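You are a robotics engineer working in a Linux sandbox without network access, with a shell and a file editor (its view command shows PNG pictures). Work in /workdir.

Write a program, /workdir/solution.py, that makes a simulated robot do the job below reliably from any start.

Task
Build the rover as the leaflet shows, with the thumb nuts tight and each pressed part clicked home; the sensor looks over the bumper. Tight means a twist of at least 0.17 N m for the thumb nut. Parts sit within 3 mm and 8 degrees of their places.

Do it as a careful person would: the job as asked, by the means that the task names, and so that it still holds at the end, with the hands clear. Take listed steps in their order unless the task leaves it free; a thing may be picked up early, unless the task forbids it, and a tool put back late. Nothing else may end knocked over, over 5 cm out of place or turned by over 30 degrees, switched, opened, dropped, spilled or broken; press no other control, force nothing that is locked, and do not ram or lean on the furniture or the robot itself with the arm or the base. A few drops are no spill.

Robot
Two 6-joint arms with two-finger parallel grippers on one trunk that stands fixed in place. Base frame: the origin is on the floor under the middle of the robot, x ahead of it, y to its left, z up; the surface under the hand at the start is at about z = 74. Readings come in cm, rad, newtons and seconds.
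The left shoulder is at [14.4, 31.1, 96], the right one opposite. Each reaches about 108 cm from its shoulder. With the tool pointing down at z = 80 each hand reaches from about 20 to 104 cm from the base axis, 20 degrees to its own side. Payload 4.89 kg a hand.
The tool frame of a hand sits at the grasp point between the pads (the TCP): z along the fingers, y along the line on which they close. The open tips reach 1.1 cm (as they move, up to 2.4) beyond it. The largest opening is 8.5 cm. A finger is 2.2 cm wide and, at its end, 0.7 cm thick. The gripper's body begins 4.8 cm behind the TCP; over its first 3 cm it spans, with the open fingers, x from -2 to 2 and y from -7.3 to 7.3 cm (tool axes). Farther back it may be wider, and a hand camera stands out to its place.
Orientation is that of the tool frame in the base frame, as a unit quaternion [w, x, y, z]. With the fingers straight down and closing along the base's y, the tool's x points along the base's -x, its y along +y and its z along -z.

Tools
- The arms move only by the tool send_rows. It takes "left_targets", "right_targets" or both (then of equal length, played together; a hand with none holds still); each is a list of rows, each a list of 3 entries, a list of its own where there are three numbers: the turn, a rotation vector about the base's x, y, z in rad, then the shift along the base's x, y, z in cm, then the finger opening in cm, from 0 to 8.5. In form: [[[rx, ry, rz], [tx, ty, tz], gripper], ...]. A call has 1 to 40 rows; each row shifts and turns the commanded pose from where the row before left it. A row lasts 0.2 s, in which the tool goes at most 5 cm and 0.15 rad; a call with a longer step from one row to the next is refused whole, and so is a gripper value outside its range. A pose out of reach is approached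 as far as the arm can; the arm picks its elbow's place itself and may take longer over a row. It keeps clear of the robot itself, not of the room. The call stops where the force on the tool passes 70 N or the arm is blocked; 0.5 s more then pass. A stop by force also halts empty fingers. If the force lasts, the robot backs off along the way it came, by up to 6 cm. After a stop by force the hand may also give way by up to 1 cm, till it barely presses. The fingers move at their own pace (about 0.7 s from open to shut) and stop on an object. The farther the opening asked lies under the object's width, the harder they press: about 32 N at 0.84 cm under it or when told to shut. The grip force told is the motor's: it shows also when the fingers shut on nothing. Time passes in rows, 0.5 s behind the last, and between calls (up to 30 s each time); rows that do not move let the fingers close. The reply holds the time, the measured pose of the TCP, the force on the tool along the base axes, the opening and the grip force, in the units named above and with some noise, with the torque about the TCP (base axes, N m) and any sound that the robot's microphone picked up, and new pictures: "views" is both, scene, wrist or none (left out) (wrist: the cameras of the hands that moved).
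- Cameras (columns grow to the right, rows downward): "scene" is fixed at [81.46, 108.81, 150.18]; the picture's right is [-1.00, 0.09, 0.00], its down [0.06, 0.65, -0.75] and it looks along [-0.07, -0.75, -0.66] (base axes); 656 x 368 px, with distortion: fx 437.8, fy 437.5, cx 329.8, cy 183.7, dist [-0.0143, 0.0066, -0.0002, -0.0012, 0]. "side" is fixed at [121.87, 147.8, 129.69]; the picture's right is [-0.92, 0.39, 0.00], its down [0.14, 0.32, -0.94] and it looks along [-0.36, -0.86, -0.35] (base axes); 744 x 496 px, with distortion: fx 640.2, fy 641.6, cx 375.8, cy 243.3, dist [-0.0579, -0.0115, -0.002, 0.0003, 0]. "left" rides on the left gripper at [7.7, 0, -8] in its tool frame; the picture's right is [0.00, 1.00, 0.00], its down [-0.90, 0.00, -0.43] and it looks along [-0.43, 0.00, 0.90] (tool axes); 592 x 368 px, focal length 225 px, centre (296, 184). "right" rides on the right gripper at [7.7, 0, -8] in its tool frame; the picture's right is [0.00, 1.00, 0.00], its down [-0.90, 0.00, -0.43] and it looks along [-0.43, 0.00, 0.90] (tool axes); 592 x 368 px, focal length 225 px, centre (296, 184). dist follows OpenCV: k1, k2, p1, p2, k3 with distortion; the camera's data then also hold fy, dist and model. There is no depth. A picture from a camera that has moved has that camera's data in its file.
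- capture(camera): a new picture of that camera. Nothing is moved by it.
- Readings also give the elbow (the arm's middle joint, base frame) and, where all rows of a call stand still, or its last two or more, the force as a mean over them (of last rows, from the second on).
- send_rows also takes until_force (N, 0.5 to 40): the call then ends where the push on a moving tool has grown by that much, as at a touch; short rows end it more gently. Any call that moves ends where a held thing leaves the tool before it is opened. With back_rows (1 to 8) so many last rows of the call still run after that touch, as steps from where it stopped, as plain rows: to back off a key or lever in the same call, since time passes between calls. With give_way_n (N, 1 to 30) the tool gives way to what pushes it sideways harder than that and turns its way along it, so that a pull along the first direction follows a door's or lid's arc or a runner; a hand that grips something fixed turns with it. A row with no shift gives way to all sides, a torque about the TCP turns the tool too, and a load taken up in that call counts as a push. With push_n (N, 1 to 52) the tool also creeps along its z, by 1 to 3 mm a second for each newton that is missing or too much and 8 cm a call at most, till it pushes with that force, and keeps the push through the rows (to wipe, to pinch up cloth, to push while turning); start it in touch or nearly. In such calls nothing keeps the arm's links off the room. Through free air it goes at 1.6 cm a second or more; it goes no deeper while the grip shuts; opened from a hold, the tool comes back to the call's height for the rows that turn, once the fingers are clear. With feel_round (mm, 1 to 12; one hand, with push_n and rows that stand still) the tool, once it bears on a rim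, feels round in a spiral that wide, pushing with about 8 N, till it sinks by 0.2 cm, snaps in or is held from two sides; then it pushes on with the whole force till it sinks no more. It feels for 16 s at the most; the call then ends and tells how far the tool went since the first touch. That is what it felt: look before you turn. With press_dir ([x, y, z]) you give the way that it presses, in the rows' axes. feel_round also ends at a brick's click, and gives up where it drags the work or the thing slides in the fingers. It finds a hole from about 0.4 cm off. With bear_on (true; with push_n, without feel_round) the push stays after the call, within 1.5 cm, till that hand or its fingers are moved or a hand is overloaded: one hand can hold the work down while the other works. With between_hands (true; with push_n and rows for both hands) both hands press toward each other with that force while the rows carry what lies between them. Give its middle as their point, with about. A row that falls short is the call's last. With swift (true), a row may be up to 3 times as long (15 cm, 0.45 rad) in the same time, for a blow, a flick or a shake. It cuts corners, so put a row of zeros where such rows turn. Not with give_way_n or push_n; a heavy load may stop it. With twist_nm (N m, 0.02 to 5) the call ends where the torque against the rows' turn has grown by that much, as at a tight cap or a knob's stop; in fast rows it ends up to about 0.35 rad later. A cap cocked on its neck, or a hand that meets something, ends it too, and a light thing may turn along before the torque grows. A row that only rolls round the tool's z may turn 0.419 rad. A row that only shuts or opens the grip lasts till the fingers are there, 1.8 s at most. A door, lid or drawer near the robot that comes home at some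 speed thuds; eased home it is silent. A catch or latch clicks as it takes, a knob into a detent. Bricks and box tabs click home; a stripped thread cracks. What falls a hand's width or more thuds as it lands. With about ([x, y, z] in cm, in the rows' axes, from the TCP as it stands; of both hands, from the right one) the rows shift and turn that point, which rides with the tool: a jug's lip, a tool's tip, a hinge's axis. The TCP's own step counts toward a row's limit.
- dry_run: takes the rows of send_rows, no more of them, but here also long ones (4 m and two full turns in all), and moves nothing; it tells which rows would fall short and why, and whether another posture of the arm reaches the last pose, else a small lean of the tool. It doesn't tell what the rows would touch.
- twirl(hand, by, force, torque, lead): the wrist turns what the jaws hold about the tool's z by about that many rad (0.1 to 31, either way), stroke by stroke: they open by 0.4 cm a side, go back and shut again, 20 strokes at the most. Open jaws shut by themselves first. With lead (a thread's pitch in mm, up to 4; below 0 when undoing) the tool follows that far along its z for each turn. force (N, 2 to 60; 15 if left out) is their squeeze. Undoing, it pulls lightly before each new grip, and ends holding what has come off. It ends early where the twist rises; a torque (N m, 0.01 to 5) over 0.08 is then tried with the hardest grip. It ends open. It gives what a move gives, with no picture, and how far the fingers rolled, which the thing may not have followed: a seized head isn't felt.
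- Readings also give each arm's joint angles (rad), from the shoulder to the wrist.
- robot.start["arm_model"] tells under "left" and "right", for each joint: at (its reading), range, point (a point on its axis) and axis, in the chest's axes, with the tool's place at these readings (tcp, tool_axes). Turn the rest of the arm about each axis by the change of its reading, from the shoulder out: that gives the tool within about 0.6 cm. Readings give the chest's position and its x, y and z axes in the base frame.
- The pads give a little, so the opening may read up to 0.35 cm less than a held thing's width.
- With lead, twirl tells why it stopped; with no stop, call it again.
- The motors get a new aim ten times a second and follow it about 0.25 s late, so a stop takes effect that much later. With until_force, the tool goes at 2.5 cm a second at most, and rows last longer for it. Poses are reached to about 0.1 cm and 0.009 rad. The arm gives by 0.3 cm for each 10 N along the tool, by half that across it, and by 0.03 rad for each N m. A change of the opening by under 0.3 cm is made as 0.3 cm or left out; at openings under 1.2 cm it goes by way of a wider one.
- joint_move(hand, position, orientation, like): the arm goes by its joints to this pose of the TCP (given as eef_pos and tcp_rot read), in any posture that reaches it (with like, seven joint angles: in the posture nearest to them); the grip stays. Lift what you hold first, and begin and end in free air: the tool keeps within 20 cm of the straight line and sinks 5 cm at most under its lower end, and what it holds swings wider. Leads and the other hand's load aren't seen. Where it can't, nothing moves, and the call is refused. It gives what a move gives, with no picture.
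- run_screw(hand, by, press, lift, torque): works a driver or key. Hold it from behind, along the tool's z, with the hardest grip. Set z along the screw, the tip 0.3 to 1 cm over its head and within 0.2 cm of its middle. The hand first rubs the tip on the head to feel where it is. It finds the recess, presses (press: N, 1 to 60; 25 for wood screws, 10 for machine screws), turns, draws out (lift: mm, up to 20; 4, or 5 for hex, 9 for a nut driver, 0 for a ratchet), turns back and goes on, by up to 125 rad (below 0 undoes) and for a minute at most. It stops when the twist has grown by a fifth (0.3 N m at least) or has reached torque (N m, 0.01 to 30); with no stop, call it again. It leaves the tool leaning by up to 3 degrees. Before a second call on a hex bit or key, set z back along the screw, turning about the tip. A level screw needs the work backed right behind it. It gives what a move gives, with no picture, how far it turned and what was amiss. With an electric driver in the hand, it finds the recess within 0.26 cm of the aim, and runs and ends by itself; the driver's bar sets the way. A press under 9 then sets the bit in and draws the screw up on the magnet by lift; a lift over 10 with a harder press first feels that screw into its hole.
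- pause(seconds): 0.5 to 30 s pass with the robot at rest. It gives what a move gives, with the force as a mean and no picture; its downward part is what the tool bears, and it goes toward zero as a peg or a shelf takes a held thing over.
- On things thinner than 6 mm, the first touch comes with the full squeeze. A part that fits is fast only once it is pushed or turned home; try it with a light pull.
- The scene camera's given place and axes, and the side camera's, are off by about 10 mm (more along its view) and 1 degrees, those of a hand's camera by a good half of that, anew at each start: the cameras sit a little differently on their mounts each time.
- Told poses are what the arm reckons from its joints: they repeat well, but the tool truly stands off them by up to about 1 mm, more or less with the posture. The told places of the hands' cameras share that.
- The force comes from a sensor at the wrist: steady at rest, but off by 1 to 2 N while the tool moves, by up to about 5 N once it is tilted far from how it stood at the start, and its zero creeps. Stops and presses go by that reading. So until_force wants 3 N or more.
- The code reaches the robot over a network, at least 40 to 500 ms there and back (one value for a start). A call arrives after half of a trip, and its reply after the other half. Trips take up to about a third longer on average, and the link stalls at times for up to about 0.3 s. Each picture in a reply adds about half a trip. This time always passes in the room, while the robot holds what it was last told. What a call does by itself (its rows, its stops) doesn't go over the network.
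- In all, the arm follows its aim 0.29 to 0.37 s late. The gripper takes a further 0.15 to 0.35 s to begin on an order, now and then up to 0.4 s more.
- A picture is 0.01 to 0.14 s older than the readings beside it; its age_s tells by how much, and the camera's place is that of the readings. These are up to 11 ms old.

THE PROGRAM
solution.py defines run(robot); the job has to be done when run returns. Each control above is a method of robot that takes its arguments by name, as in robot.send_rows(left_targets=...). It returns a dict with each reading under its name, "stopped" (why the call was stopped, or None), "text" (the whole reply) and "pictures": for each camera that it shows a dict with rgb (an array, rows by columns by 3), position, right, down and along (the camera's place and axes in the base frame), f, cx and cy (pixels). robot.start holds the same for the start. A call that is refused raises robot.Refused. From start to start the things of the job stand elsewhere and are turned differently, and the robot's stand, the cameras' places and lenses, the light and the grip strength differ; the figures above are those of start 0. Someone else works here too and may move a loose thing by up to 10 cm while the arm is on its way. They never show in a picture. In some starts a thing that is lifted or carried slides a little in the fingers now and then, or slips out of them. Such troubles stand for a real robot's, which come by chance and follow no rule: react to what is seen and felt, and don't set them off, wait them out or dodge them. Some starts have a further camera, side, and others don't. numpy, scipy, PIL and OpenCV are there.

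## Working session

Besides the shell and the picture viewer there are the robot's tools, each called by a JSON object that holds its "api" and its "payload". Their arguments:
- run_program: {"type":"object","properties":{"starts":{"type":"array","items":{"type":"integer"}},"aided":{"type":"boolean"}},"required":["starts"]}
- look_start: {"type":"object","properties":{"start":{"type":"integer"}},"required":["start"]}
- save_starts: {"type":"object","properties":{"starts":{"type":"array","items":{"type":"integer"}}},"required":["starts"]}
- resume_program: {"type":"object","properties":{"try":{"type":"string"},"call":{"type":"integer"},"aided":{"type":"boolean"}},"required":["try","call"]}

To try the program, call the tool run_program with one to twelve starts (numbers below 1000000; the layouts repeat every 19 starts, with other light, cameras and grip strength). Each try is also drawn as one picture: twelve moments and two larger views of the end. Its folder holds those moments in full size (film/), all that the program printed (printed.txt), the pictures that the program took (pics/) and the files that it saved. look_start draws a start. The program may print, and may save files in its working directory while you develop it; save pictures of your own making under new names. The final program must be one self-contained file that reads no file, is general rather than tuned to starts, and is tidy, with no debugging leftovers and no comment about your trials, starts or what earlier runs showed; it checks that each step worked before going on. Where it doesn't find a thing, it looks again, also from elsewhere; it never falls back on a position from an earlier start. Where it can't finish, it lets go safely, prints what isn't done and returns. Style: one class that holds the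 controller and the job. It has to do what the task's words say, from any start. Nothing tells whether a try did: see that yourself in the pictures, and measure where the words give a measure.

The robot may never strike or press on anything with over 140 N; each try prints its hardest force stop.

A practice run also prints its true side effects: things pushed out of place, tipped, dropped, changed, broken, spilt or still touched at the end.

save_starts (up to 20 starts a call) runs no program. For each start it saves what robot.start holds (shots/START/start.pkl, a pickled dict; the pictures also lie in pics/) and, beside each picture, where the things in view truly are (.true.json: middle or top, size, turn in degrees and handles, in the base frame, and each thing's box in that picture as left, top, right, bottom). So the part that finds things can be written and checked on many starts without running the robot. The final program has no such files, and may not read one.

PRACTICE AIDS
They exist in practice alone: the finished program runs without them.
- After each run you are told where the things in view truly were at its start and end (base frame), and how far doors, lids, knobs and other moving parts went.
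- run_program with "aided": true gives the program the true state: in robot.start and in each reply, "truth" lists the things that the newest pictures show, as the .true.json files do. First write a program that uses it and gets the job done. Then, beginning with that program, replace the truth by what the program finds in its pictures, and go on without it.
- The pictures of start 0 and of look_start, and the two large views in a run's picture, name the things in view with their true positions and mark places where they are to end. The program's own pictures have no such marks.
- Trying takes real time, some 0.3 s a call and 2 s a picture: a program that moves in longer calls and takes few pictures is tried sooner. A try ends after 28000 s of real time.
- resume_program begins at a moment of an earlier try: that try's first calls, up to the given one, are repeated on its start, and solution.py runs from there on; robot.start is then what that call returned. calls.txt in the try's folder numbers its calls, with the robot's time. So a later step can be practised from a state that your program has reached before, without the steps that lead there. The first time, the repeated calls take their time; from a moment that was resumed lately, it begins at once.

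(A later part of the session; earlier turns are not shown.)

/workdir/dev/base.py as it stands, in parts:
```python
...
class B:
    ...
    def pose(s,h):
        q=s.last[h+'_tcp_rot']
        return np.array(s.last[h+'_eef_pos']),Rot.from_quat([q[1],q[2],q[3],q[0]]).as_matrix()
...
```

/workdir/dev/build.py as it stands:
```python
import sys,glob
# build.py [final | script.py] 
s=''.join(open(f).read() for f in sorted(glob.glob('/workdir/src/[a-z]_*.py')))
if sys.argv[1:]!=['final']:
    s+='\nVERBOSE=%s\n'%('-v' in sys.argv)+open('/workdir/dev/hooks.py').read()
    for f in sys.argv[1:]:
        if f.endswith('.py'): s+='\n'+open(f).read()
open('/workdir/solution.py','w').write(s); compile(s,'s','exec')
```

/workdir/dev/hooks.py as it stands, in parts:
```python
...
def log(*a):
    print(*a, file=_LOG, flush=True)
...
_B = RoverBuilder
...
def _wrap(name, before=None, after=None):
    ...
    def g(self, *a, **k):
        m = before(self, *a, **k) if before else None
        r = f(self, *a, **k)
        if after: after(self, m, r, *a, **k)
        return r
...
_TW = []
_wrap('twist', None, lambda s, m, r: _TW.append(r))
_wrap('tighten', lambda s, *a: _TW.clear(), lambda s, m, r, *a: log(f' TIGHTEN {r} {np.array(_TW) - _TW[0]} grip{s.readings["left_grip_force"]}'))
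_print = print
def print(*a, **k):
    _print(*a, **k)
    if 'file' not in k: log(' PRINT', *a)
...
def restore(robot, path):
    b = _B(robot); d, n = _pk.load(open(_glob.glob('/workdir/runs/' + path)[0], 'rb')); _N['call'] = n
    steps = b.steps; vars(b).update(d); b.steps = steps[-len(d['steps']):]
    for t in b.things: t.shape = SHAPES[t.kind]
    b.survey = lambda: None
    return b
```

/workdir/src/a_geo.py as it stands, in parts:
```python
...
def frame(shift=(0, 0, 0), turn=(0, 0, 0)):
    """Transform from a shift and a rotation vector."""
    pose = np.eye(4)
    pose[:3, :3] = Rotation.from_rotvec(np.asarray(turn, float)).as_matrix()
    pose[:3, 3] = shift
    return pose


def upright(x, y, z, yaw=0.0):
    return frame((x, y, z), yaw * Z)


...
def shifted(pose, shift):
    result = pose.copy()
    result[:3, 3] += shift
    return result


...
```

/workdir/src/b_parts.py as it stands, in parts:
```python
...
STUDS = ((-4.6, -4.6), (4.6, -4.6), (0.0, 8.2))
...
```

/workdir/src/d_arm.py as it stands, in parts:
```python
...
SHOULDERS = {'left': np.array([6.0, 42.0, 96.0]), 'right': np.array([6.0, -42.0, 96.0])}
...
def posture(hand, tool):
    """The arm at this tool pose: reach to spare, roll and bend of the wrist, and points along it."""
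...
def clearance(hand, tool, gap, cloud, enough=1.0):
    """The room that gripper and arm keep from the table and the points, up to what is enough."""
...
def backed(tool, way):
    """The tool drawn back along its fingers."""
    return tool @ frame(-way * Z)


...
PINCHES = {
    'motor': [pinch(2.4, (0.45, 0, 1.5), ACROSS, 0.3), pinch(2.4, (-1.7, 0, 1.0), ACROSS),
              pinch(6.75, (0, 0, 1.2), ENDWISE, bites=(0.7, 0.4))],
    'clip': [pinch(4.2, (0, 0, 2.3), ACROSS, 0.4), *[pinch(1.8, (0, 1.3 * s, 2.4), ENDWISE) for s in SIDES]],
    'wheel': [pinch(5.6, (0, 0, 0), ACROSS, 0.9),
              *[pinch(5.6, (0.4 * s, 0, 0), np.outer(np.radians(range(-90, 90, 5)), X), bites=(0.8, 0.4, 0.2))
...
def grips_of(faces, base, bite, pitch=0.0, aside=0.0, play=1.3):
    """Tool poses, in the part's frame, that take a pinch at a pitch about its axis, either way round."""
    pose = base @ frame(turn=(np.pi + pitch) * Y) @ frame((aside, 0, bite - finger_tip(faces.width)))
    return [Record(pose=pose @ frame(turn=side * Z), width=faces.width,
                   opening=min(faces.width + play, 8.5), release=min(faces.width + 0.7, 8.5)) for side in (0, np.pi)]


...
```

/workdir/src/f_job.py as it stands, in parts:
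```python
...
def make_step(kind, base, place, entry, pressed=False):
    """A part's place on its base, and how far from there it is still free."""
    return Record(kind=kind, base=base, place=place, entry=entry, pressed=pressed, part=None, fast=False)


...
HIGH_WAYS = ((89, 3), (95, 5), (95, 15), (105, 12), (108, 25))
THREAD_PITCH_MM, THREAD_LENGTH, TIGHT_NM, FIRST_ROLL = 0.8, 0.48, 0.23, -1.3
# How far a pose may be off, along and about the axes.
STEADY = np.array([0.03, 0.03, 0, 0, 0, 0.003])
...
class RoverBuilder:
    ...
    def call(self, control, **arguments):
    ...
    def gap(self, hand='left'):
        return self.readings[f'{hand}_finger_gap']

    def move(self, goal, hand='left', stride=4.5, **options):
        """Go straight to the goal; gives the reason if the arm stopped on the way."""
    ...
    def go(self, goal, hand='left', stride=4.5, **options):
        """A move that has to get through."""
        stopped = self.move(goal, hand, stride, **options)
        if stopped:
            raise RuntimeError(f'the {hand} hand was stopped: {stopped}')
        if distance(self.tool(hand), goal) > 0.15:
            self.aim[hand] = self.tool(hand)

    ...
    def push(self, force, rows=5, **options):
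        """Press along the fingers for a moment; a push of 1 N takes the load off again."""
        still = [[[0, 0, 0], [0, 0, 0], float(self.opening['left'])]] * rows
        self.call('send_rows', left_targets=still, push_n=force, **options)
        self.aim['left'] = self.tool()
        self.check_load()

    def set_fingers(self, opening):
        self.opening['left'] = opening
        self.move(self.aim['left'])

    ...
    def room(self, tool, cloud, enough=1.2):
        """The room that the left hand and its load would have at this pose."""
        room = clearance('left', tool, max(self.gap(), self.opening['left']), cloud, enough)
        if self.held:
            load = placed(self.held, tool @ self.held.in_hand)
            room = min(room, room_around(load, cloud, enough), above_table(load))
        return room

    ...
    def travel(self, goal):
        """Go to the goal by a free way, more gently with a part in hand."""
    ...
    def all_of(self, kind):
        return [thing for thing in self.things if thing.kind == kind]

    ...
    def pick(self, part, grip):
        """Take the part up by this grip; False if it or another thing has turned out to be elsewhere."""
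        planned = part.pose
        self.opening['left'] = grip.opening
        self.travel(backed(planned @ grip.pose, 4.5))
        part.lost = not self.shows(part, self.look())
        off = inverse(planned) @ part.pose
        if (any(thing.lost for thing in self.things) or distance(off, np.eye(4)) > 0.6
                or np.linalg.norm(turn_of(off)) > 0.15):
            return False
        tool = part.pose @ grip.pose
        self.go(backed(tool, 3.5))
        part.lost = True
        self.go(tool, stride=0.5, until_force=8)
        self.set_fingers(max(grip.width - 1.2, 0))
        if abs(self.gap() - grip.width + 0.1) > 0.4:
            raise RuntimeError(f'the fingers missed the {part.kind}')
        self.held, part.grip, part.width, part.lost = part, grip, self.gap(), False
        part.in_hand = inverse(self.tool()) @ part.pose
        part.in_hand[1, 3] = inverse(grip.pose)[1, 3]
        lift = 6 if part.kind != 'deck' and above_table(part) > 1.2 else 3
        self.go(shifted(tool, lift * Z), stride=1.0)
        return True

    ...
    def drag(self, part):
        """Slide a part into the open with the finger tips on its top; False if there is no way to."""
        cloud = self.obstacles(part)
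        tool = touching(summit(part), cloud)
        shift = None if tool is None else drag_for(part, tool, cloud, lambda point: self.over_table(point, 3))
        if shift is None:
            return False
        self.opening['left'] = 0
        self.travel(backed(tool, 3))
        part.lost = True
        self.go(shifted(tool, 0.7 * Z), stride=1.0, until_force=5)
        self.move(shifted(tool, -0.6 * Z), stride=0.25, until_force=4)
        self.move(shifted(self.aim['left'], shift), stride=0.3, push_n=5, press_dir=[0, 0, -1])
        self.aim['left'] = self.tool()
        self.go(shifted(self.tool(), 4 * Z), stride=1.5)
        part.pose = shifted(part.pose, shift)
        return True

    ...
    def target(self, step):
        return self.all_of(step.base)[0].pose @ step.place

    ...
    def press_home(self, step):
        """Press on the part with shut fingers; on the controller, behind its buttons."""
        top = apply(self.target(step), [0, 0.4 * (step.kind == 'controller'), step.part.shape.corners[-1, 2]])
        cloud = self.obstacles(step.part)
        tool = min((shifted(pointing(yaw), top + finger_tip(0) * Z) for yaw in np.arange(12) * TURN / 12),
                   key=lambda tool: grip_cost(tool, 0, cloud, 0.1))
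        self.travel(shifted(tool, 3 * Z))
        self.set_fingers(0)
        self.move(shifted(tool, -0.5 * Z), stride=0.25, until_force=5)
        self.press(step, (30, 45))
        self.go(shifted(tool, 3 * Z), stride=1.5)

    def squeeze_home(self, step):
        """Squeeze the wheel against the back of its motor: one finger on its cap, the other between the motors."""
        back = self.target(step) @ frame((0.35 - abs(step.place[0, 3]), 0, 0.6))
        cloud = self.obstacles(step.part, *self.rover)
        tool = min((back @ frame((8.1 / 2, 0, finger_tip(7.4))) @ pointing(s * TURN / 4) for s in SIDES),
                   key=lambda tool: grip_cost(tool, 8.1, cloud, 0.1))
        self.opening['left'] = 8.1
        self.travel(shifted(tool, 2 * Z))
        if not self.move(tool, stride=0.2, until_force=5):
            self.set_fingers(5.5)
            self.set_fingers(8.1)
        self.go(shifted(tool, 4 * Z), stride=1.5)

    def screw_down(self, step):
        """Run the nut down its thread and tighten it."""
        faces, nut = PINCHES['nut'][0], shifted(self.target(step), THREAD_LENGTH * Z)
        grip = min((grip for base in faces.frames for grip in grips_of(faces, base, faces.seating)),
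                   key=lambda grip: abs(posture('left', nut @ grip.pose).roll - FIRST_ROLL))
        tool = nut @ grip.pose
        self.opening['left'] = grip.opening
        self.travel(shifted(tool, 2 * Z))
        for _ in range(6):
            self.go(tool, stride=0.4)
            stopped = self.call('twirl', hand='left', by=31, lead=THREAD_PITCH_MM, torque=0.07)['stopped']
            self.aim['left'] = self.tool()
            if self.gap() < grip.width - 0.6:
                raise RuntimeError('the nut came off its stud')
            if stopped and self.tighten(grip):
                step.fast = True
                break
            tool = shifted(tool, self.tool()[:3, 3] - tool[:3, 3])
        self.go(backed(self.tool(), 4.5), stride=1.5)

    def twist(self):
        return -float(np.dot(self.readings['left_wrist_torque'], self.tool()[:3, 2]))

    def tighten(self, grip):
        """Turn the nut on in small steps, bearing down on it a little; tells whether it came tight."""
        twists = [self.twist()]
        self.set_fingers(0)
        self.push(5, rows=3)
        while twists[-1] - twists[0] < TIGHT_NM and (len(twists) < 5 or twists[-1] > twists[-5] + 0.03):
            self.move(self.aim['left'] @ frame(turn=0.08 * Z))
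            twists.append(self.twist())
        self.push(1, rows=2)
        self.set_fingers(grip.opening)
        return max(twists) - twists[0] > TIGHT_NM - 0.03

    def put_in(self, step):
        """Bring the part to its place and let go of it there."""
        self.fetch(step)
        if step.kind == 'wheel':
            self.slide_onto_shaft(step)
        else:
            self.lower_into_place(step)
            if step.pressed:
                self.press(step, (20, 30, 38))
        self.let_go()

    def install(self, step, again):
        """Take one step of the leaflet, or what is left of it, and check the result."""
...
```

View /tmp/a.png

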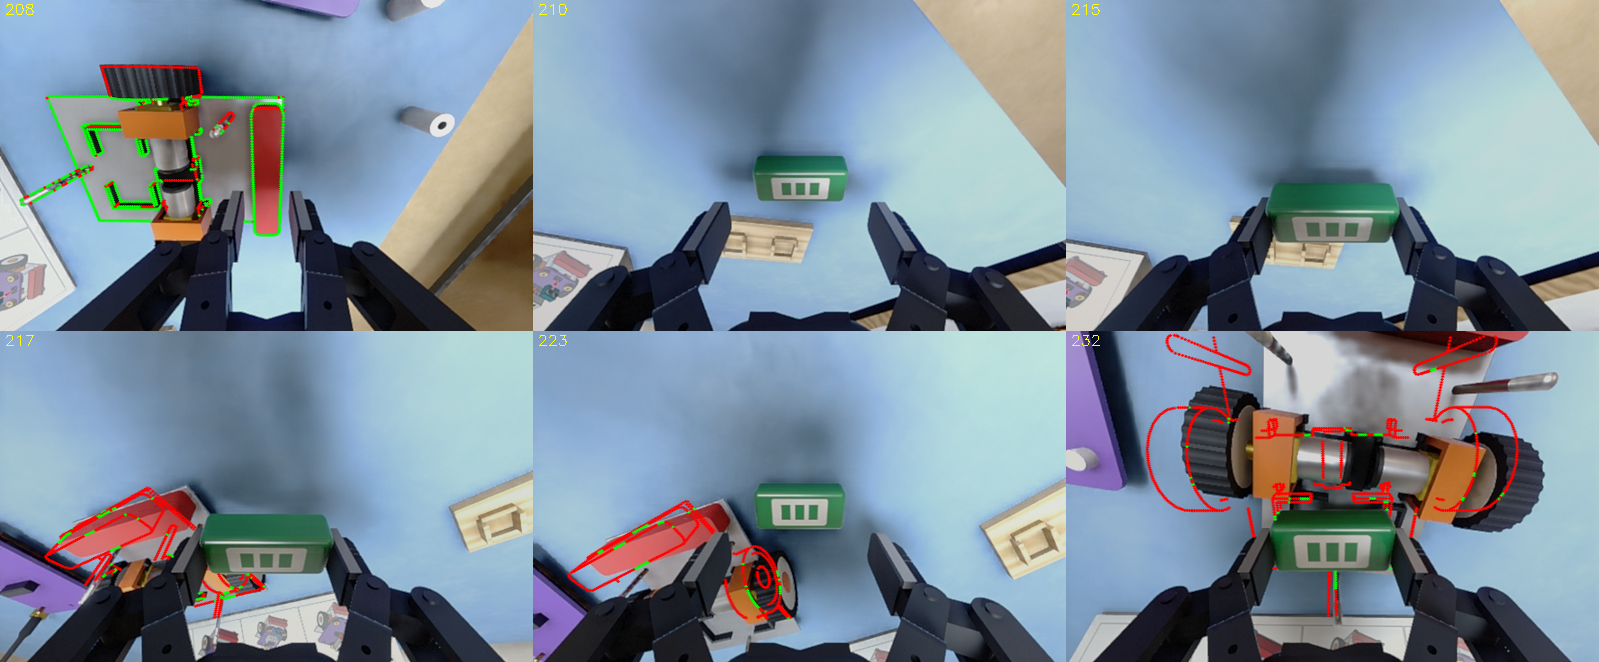

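```bash
cd /workdir && python3 - <<'E'
p='src/f_job.py'; s=open(p).read()
def rep(old,new,n=1):
    global s
    assert s.count(old)==n,(old,s.count(old)); s=s.replace(old,new)
rep("room = clearance('left', tool, max(self.gap(), self.opening['left']), cloud, enough)","room = clearance('left', tool, self.gap(), cloud, enough)")
rep("        self.opening['left'] = grip.opening\n","        self.set_fingers(grip.opening)\n",2)
rep("        self.opening['left'] = 0\n","        self.set_fingers(0)\n")
rep("        self.opening['left'] = 8.1\n","        self.set_fingers(8.1)\n")
rep("THREAD_PITCH_MM, THREAD_LENGTH, TIGHT_NM, FIRST_ROLL = 0.8, 0.48, 0.23, -1.3\n",
    "THREAD_PITCH_MM, THREAD_LENGTH, FIRST_ROLL = 0.8, 0.48, -1.3\n"
    "# The twist at the wrist that a nut is turned to, and the least that will do, with a margin for the hand's push.\n"
    "FULL_NM, TIGHT_NM = 0.3, 0.25\n")
a=s.index("    def screw_down"); b=s.index("    def put_in")
s=s[:a]+'''    def screw_down(self, step):
        """Run the nut down its thread and tighten it."""
        faces, nut = PINCHES['nut'][0], shifted(self.target(step), THREAD_LENGTH * Z)
        grip = min((grip for base in faces.frames for grip in grips_of(faces, base, faces.seating)),
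                   key=lambda grip: abs(posture('left', nut @ grip.pose).roll - FIRST_ROLL))
        tool = nut @ grip.pose
        clear_of_deck = tool[2, 3] - THREAD_LENGTH + 0.2
        self.set_fingers(grip.opening)
        self.travel(shifted(tool, 2 * Z))
        for _ in range(6):
            self.go(tool, stride=0.4)
            stopped = self.call('twirl', hand='left', by=31, lead=THREAD_PITCH_MM, torque=0.07)['stopped']
            self.aim['left'] = self.tool()
            if self.gap() < grip.width - 0.6:
                raise RuntimeError('the nut came off its stud')
            tool = shifted(tool, self.tool()[:3, 3] - tool[:3, 3])
            if stopped:
                tool = shifted(tool, (clear_of_deck - tool[2, 3]) * Z)
                step.fast = self.tighten(tool, grip)
                if step.fast:
                    break
        self.go(backed(self.tool(), 4.5), stride=1.5)

    def twist(self):
        return -float(np.dot(self.readings['left_wrist_torque'], self.tool()[:3, 2]))

    def wring(self):
        """Turn the nut on in small steps, bearing down a little, till the twist is full or grows no more."""
        twists = [self.twist()]
        self.set_fingers(0)
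        self.push(5, rows=3)
        while twists[-1] - twists[0] < FULL_NM and (len(twists) < 5 or twists[-1] > twists[-5] + 0.03):
            self.move(self.aim['left'] @ frame(turn=0.08 * Z))
            twists.append(self.twist())
        self.push(1, rows=2)
        return max(twists) - twists[0]

    def tighten(self, tool, grip):
        """Tighten the nut, with a new grip when the fingers slip over its knurl; tells whether it came tight."""
        most = 0.0
        for turn in (0, 0.17, 0.35, 0.09):
            self.go(tool @ frame(turn=turn * Z))
            most = max(most, self.wring())
            self.set_fingers(grip.opening)
            if not 0.1 < most < FULL_NM:
                break
        return most > TIGHT_NM

'''+s[b:]
open(p,'w').write(s)
p='dev/hooks.py'; s=open(p).read()
rep("_wrap('tighten', lambda s, *a: _TW.clear(), lambda s, m, r, *a: log(f' TIGHTEN {r} {np.array(_TW) - _TW[0]} grip{s.readings[\"left_grip_force\"]}'))",
    "_wrap('wring', lambda s, *a: _TW.clear(), lambda s, m, r, *a: log(f' WRING {np.array(_TW) - _TW[0]} grip{s.readings[\"left_grip_force\"]} z{s.tool()[2,3]:.2f}'))\n_wrap('tighten', None, lambda s, m, r, *a: log(f' TIGHTEN {r}'))")
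open(p,'w').write(s)
E
cat > dev/chk.py <<'E'
# chk.py RUN : clicks, nut torques, setbacks and arm blocks of each start
import sys,glob,re
for d in sorted(glob.glob(f'/workdir/runs/{sys.argv[1]}_start*')):
    t=open(d+'/log.txt').read()
    tw=[[max(map(float,m.split())) for m in re.findall(r'WRING \[(.*?)\]',part)] for part in t.split(' TIGHTEN')[:-1]]
    heard=re.findall(r"'heard': '([^']*)'",t)
    moved=[m for m in re.findall(r'track True sup\S+ d \[(.*?)\] r\[(.*?)\]',t) if max(abs(float(x)) for x in m[0].split())>.6 or abs(float(m[1].split()[-1]))>2.5]
    print(d[-3:],'snaps',sum('snap' in h for h in heard),[h for h in heard if h!='snap'],tw,'tips',t.count('FINGERTIPS'),'blocked',t.count('arm was blocked'),'lost',re.findall(r'FOUND (\w+)',t),moved or '')
E
grep -n "self.opening" src/f_job.py; for r in 030 033 035; do python3 dev/chk.py $r | grep "('" | sed 's/snaps.*lost//'; done
cat > /tmp/probe.py <<'E'
def probe_nut(self, xy):
    st = make_step('nut', 'chassis', upright(*xy, 5.5), 1.45)
    faces, nut = PINCHES['nut'][0], self.target(st)
    grip = min((g for base in faces.frames for g in grips_of(faces, base, faces.seating)), key=lambda g: abs(posture('left', nut @ g.pose).roll - FIRST_ROLL))
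    tool = shifted(nut @ grip.pose, 0.2 * Z); self.set_fingers(grip.opening)
    def truth():
        tr = self.robot.capture(camera='left').get('truth') or []
        ns = [t for t in tr if t['name'] == 'thumb nut' and np.linalg.norm(np.array(t['centre']) - nut[:3, 3]) < 2]
        ch = [t for t in tr if t['name'] == 'rover chassis']
        return ns[0]['yaw'] - ch[0]['yaw'] if ns and ch else np.nan
    self.travel(shifted(tool, 2 * Z)); self.go(tool, stride=0.4)
    n0 = truth(); t0 = self.twist(); self.set_fingers(0); out = []
    for k in range(9):
        self.move(self.aim['left'] @ frame(turn=-0.06 * Z)); t = self.twist() - t0; n = (truth() - n0 + 180) % 360 - 180
        out.append(f'{-t:.2f}:{n:.0f}')
        if n >= 5: break
    log(' PROBE loosen', ' '.join(out))
    self.set_fingers(grip.opening); self.go(backed(self.tool(), 4.5), stride=1.5)
_co = _B.carry_out
def _probe(self, step):
    _co(self, step)
    if 19 - len(self.steps) == 14:
        try:
            for xy in STUDS: probe_nut(self, xy)
        except RuntimeError as e:
            log(' PROBE failed', e)
_B.carry_out = _probe
E
cat > /tmp/smoke.py <<'E'
def run(robot):
    b = restore(robot, '035_start224/state_12_nut.pkl')
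    b.aim['left'] = b.tool(); b.opening['left'] = 3.8
    step = b.step = b.steps[0]
    step.part = min(b.all_of('nut'), key=lambda part: np.linalg.norm(part.pose[:3, 3] - SHOULDERS['left']))
    step.part.pose = b.target(step)
    b.go(backed(b.tool(), 4.5), stride=1.5)
    b.install(step, True)
    probe_nut(b, STUDS[0])
E
python3 dev/build.py /tmp/probe.py /tmp/smoke.py
```

```text
52:        self.opening = {hand: min(self.gap(hand), 8.5) for hand in SHOULDERS}
86:        rows = [[turn_of(b @ inverse(a)).tolist(), (b - a)[:3, 3].tolist(), float(self.opening[hand])]
112:        still = [[[0, 0, 0], [0, 0, 0], float(self.opening['left'])]] * rows
118:        self.opening['left'] = opening
206  ['sensor'] [('-1.28  0.2   0.  ', '-0.   0.  -6.8')]
225  ['nut', 'nut', 'nut'] [('-1.57  0.28  0.  ', '-0.   0.  -8.8')]
```

{"api": "resume_program", "payload": {"try": "035_start224", "call": 347, "aided": true}}

```text
start 224: the program ran to its end; ended at 850 s after 48 calls; force stops 0; side effects: none; picture: runs/038_start224/film.png
truly, at the start (base frame, cm): rover chassis middle [82.7, 27.9, 77.4], turned -118.0 degrees; gear motor middle [90.4, 39.7, 75.2], turned 47.0 degrees; gear motor middle [101.6, 23.8, 75.2], turned 69.0 degrees; rover battery middle [101.1, 58.4, 75.1], turned -138.0 degrees; spacer middle [64.3, 35.3, 75.8], turned -138.0 degrees; spacer middle [55.7, 28.2, 75.8], turned -117.0 degrees; spacer middle [60.5, 32.3, 75.8], turned -151.0 degrees; rover deck middle [66.2, 15.7, 76.3], turned -131.0 degrees; motor clip middle [93.1, 48.2, 75.5], turned -134.0 degrees; rover wheel middle [108.7, 54.0, 77.6], turned -51.0 degrees; motor clip middle [98.7, 45.2, 75.5], turned -137.0 degrees; rover wheel middle [104.1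, 50.7, 77.6], turned -51.0 degrees; bumper middle [84.7, 53.3, 75.1], turned -121.0 degrees; thumb nut middle [52.0, 16.8, 74.6], turned -136.0 degrees; thumb nut middle [46.1, 17.7, 74.6], turned -119.0 degrees; thumb nut middle [40.0, 7.9, 74.6], turned -167.0 degrees
truly, at the end (base frame, cm): rover chassis middle [82.7, 28.2, 77.4], turned -119.0 degrees; gear motor middle [84.4, 31.9, 76.8], turned 60.0 degrees; rover battery middle [86.5, 26.1, 76.5], turned 60.0 degrees; spacer middle [89.5, 24.4, 77.2], turned -173.0 degrees; spacer middle [80.7, 34.7, 77.2], turned -146.0 degrees; spacer middle [76.1, 26.7, 77.2], turned 179.0 degrees; rover deck middle [83.9, 27.5, 79.8], turned -119.0 degrees; motor clip middle [84.6, 32.3, 77.0], turned -120.0 degrees; rover wheel middle [85.9, 34.6, 76.8], turned -29.0 degrees; motor clip middle [80.2, 24.5, 77.0], turned -119.0 degrees; rover wheel middle [79.0, 22.2, 76.8], turned -29.0 degrees; bumper middle [75.9, 32.1, 76.6], turned -119.0 degrees; thumb nut middle [52.0, 16.8, 74.6], turned -136.0 degrees; thumb nut middle [80.7, 34.6, 80.0], turned -131.0 degrees; thumb nut middle [40.0, 7.9, 74.6], turned -167.0 degrees; rover controller middle [54.8, 11.7, 75.0], turned -135.0 degrees
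```

```bash
cd /workdir && cut -c1-190 runs/038_start224/log.txt
```

```text
  #329 t786.4 send_ l n4 [ 0.06 -0.06  4.5 ]  -> [80.77, 34.55, 86.68] F[ 0.4  0.5 -1.1] M[-0.05  0.05  0.  ] g3.76/0.0  
  #330 look
 track True sup0.57 d [ 0.04  0.05 -0.  ] r[ 0.  -0.  -0.2] 
 SITS nut True sup0.51 d [-0.04  0.    0.01] r[ 0.3  0.3 -0. ] fast False
  #331 t788.5 send_ l n1 [0. 0. 0.]  -> [80.77, 34.55, 86.65] F[ 0.2  0.3 -1.2] M[-0.03  0.02  0.  ] g3.76/0.1  
  #332 t791.9 send_ l n10 [-0.04  0.08 -2.03]  -> [80.8, 34.74, 84.64] F[ 0.3  0.7 -1. ] M[-0.08  0.06  0.01] g3.76/0.0  
  #333 t793.9 send_ l n6 [-0.12 -0.1  -2.  ]  -> [80.65, 34.61, 82.62] F[ 0.3  0.4 -0.3] M[-0.04  0.04  0.  ] g3.72/0.0  
  #334 t806.1 twirl l n0  {'hand': 'left', 'by': 31, 'lead': 0.8, 'torque': 0.07} -> [80.65, 34.6, 82.65] F[ 0.4  0.4 -1.1] M[-0.03  0.05  0.02] g3.76/0.0 {'fingers rolled': 0.0, 'strokes': 
  #335 t807.1 send_ l n1 [ 0.    0.   -0.29]  -> [80.65, 34.61, 82.31] F[ 0.2  0.6 -0.6] M[-0.06  0.04  0.  ] g3.76/0.1  
  #336 t808.5 send_ l n1 [0. 0. 0.]  -> [80.65, 34.61, 82.33] F[ 0.   0.9 -0.3] M[-0.09  0.03  0.01] g2.49/27.4  
  #337 t809.9 send_ l n3 [0 0 0] {'push_n': 5} -> [80.65, 34.61, 82.33] F[-1.6  0.6  6.1] M[-0.05  0.11  0.  ] g2.49/27.9  
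  #338 t810.9 send_ l n1 [0. 0. 0.]  -> [80.64, 34.61, 82.33] F[-1.   0.6  4.9] M[-0.03  0.13  0.12] g2.49/27.7  
  #339 t811.9 send_ l n1 [0. 0. 0.]  -> [80.65, 34.61, 82.33] F[-1.6  0.7  5.9] M[-0.08  0.11  0.15] g2.49/27.7  
  #340 t812.9 send_ l n1 [0. 0. 0.]  -> [80.64, 34.62, 82.33] F[-2.3  0.6  5.4] M[-0.12  0.    0.14] g2.49/27.1  
  #341 t813.9 send_ l n1 [0. 0. 0.]  -> [80.64, 34.62, 82.33] F[-1.4  0.7  5.5] M[-0.03  0.13  0.19] g2.49/27.6  
  #342 t814.9 send_ l n1 [0. 0. 0.]  -> [80.65, 34.62, 82.32] F[-1.9  0.8  6.1] M[-0.06  0.05  0.28] g2.49/28.1  
  #343 t815.9 send_ l n1 [0. 0. 0.]  -> [80.65, 34.63, 82.29] F[-2.   1.   5.6] M[-0.1   0.03  0.26] g2.49/28.6  
  #344 t816.9 send_ l n1 [0. 0. 0.]  -> [80.66, 34.64, 82.26] F[-1.2  0.7  5. ] M[-0.04  0.03  0.18] g2.49/27.9  
  #345 t817.9 send_ l n1 [0. 0. 0.]  -> [80.66, 34.64, 82.27] F[-0.5  0.5  3.1] M[-0.01  0.08  0.17] g2.49/27.9  
  #346 t819.1 send_ l n2 [0 0 0] {'push_n': 1} -> [80.66, 34.64, 82.27] F[-0.4  0.6  2.5] M[-0.04  0.1   0.1 ] g2.49/27.6  
 WRING [0.   0.12 0.15 0.14 0.19 0.28 0.26 0.18 0.17] grip27.6 z82.27
  #347 t820.5 send_ l n1 [0. 0. 0.]  -> [80.64, 34.64, 82.23] F[ 0.5  0.4 -1. ] M[-0.02  0.09  0.  ] g3.8/0.0  
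  #348 t822.0 send_ l n4 [-0.01 -0.04  0.09]  -> [80.6, 34.6, 82.27] F[ 0.2  1.1 -1. ] M[-0.13  0.04 -0.01] g3.8/0.1  
  #349 t823.6 send_ l n1 [0. 0. 0.]  -> [80.61, 34.59, 82.28] F[ 0.   0.7 -0.6] M[-0.1   0.    0.01] g2.49/28.0  
  #350 t825.0 send_ l n3 [0 0 0] {'push_n': 5} -> [80.61, 34.59, 82.28] F[-1.7  0.6  4.9] M[-0.12 -0.03 -0.03] g2.49/27.4  
  #351 t826.0 send_ l n1 [0. 0. 0.]  -> [80.61, 34.6, 82.25] F[-1.3  0.5  4.4] M[-0.04  0.09  0.13] g2.43/27.8  
  #352 t827.0 send_ l n1 [0. 0. 0.]  -> [80.61, 34.61, 82.23] F[-1.6  0.9  4.9] M[-0.07  0.06  0.25] g2.43/27.8  
  #353 t828.0 send_ l n1 [0. 0. 0.]  -> [80.6, 34.62, 82.22] F[-1.7  0.5  4.9] M[-0.1   0.04  0.3 ] g2.43/27.5  
  #354 t829.2 send_ l n2 [0 0 0] {'push_n': 1} -> [80.61, 34.62, 82.22] F[0.2 0.8 1.4] M[0.05 0.09 0.13] g2.43/27.8  
 WRING [0.   0.14 0.26 0.31] grip27.8 z82.22
  #355 t830.5 send_ l n1 [0. 0. 0.]  -> [80.6, 34.59, 82.1] F[-0.1  0.7 -1.3] M[-0.09 -0.01  0.  ] g3.84/0.0  
 TIGHTEN True
  #356 t831.9 send_ l n3 [-0.01 -0.02  4.38]  -> [80.59, 34.56, 86.56] F[ 0.1  1.  -1.3] M[-0.13  0.04  0.  ] g3.84/0.2  
  #357 look
 track True sup0.58 d [ 0.   -0.04  0.  ] r[ 0.  0. -0.] 
 SITS nut True sup0.48 d [-0.05 -0.04 -0.06] r[ 0.2 -0.1  0. ] fast True
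  #358 t834.0 send_ l n1 [0. 0. 0.]  -> [80.6, 34.56, 86.55] F[ 0.3  1.2 -1.5] M[-0.15  0.06  0.01] g3.84/0.0  
  #359 t835.5 send_ l n3 [ 0.06  0.06 -2.24]  -> [80.71, 34.57, 84.28] F[ 0.3  0.5 -0.5] M[-0.05  0.05  0.02] g3.84/0.1  
  #360 t837.2 send_ l n5 [ 0.  0. -2.]  -> [80.71, 34.63, 82.27] F[ 0.   0.6 -0.6] M[-0.08 -0.01  0.01] g3.84/0.1  
  #361 t839.2 send_ l n1 [0. 0. 0.]  -> [80.68, 34.64, 82.27] F[-1.5  1.4 -0.5] M[-0.11  0.01  0.02] g2.49/28.1  
  #362 t840.2 send_ l n1 [0. 0. 0.]  -> [80.67, 34.64, 82.27] F[ 0.1  0.7 -0.7] M[-0.08  0.05 -0.08] g2.49/27.9  
  #363 t841.5 send_ l n1 [0. 0. 0.]  -> [80.67, 34.63, 82.27] F[0.1 0.6 0. ] M[-0.06  0.01 -0.04] g2.43/27.4  
  #364 t842.8 send_ l n1 [0. 0. 0.]  -> [80.67, 34.62, 82.27] F[-0.2  0.8 -0.5] M[-0.08 -0.01 -0.14] g2.43/28.0  
  #365 t844.1 send_ l n1 [0. 0. 0.]  -> [80.68, 34.62, 82.27] F[ 0.3  0.6 -0.8] M[-0.08  0.06 -0.23] g2.43/27.9  
  #366 t845.4 send_ l n1 [0. 0. 0.]  -> [80.67, 34.62, 82.27] F[ 0.2  0.5 -1. ] M[-0.06  0.07 -0.22] g2.43/27.6  
  #367 t846.7 send_ l n1 [0. 0. 0.]  -> [80.67, 34.61, 82.27] F[ 0.3  1.  -0.9] M[-0.11 -0.07 -0.14] g2.43/27.9  
 PROBE loosen 0.09:1 0.05:1 0.15:1 0.24:2 0.23:4 0.15:8
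  #368 t848.5 send_ l n1 [0. 0. 0.]  -> [80.67, 34.61, 82.27] F[ 0.   0.8 -1. ] M[-0.08  0.02  0.02] g3.84/0.1  
  #369 t849.8 send_ l n3 [ 0.04 -0.06  4.41]  -> [80.73, 34.51, 86.66] F[ 0.2  0.5 -1.2] M[-0.06  0.02 -0.01] g3.84/0.0  
```

```bash
cd /workdir && wc -l src/*.py && ls runs | tail -5 && cat dev/build.py && cat /tmp/probe.py
```

```text
  182 src/a_geo.py
  193 src/b_parts.py
  511 src/c_vision.py
  250 src/d_arm.py
  701 src/f_job.py
 1837 total
035_start234
035_start235
036_start224
037_start224
038_start224
import sys,glob
# build.py [final | script.py] 
s=''.join(open(f).read() for f in sorted(glob.glob('/workdir/src/[a-z]_*.py')))
if sys.argv[1:]!=['final']:
    s+='\nVERBOSE=%s\n'%('-v' in sys.argv)+open('/workdir/dev/hooks.py').read()
    for f in sys.argv[1:]:
        if f.endswith('.py'): s+='\n'+open(f).read()
open('/workdir/solution.py','w').write(s); compile(s,'s','exec')
def probe_nut(self, xy):
    st = make_step('nut', 'chassis', upright(*xy, 5.5), 1.45)
    faces, nut = PINCHES['nut'][0], self.target(st)
    grip = min((g for base in faces.frames for g in grips_of(faces, base, faces.seating)), key=lambda g: abs(posture('left', nut @ g.pose).roll - FIRST_ROLL))
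    tool = shifted(nut @ grip.pose, 0.2 * Z); self.set_fingers(grip.opening)
    def truth():
        tr = self.robot.capture(camera='left').get('truth') or []
        ns = [t for t in tr if t['name'] == 'thumb nut' and np.linalg.norm(np.array(t['centre']) - nut[:3, 3]) < 2]
        ch = [t for t in tr if t['name'] == 'rover chassis']
        return ns[0]['yaw'] - ch[0]['yaw'] if ns and ch else np.nan
    self.travel(shifted(tool, 2 * Z)); self.go(tool, stride=0.4)
    n0 = truth(); t0 = self.twist(); self.set_fingers(0); out = []
    for k in range(9):
        self.move(self.aim['left'] @ frame(turn=-0.06 * Z)); t = self.twist() - t0; n = (truth() - n0 + 180) % 360 - 180
        out.append(f'{-t:.2f}:{n:.0f}')
        if n >= 5: break
    log(' PROBE loosen', ' '.join(out))
    self.set_fingers(grip.opening); self.go(backed(self.tool(), 4.5), stride=1.5)
_co = _B.carry_out
def _probe(self, step):
    _co(self, step)
    if 19 - len(self.steps) == 14:
        try:
            for xy in STUDS: probe_nut(self, xy)
        except RuntimeError as e:
            log(' PROBE failed', e)
_B.carry_out = _probe
```

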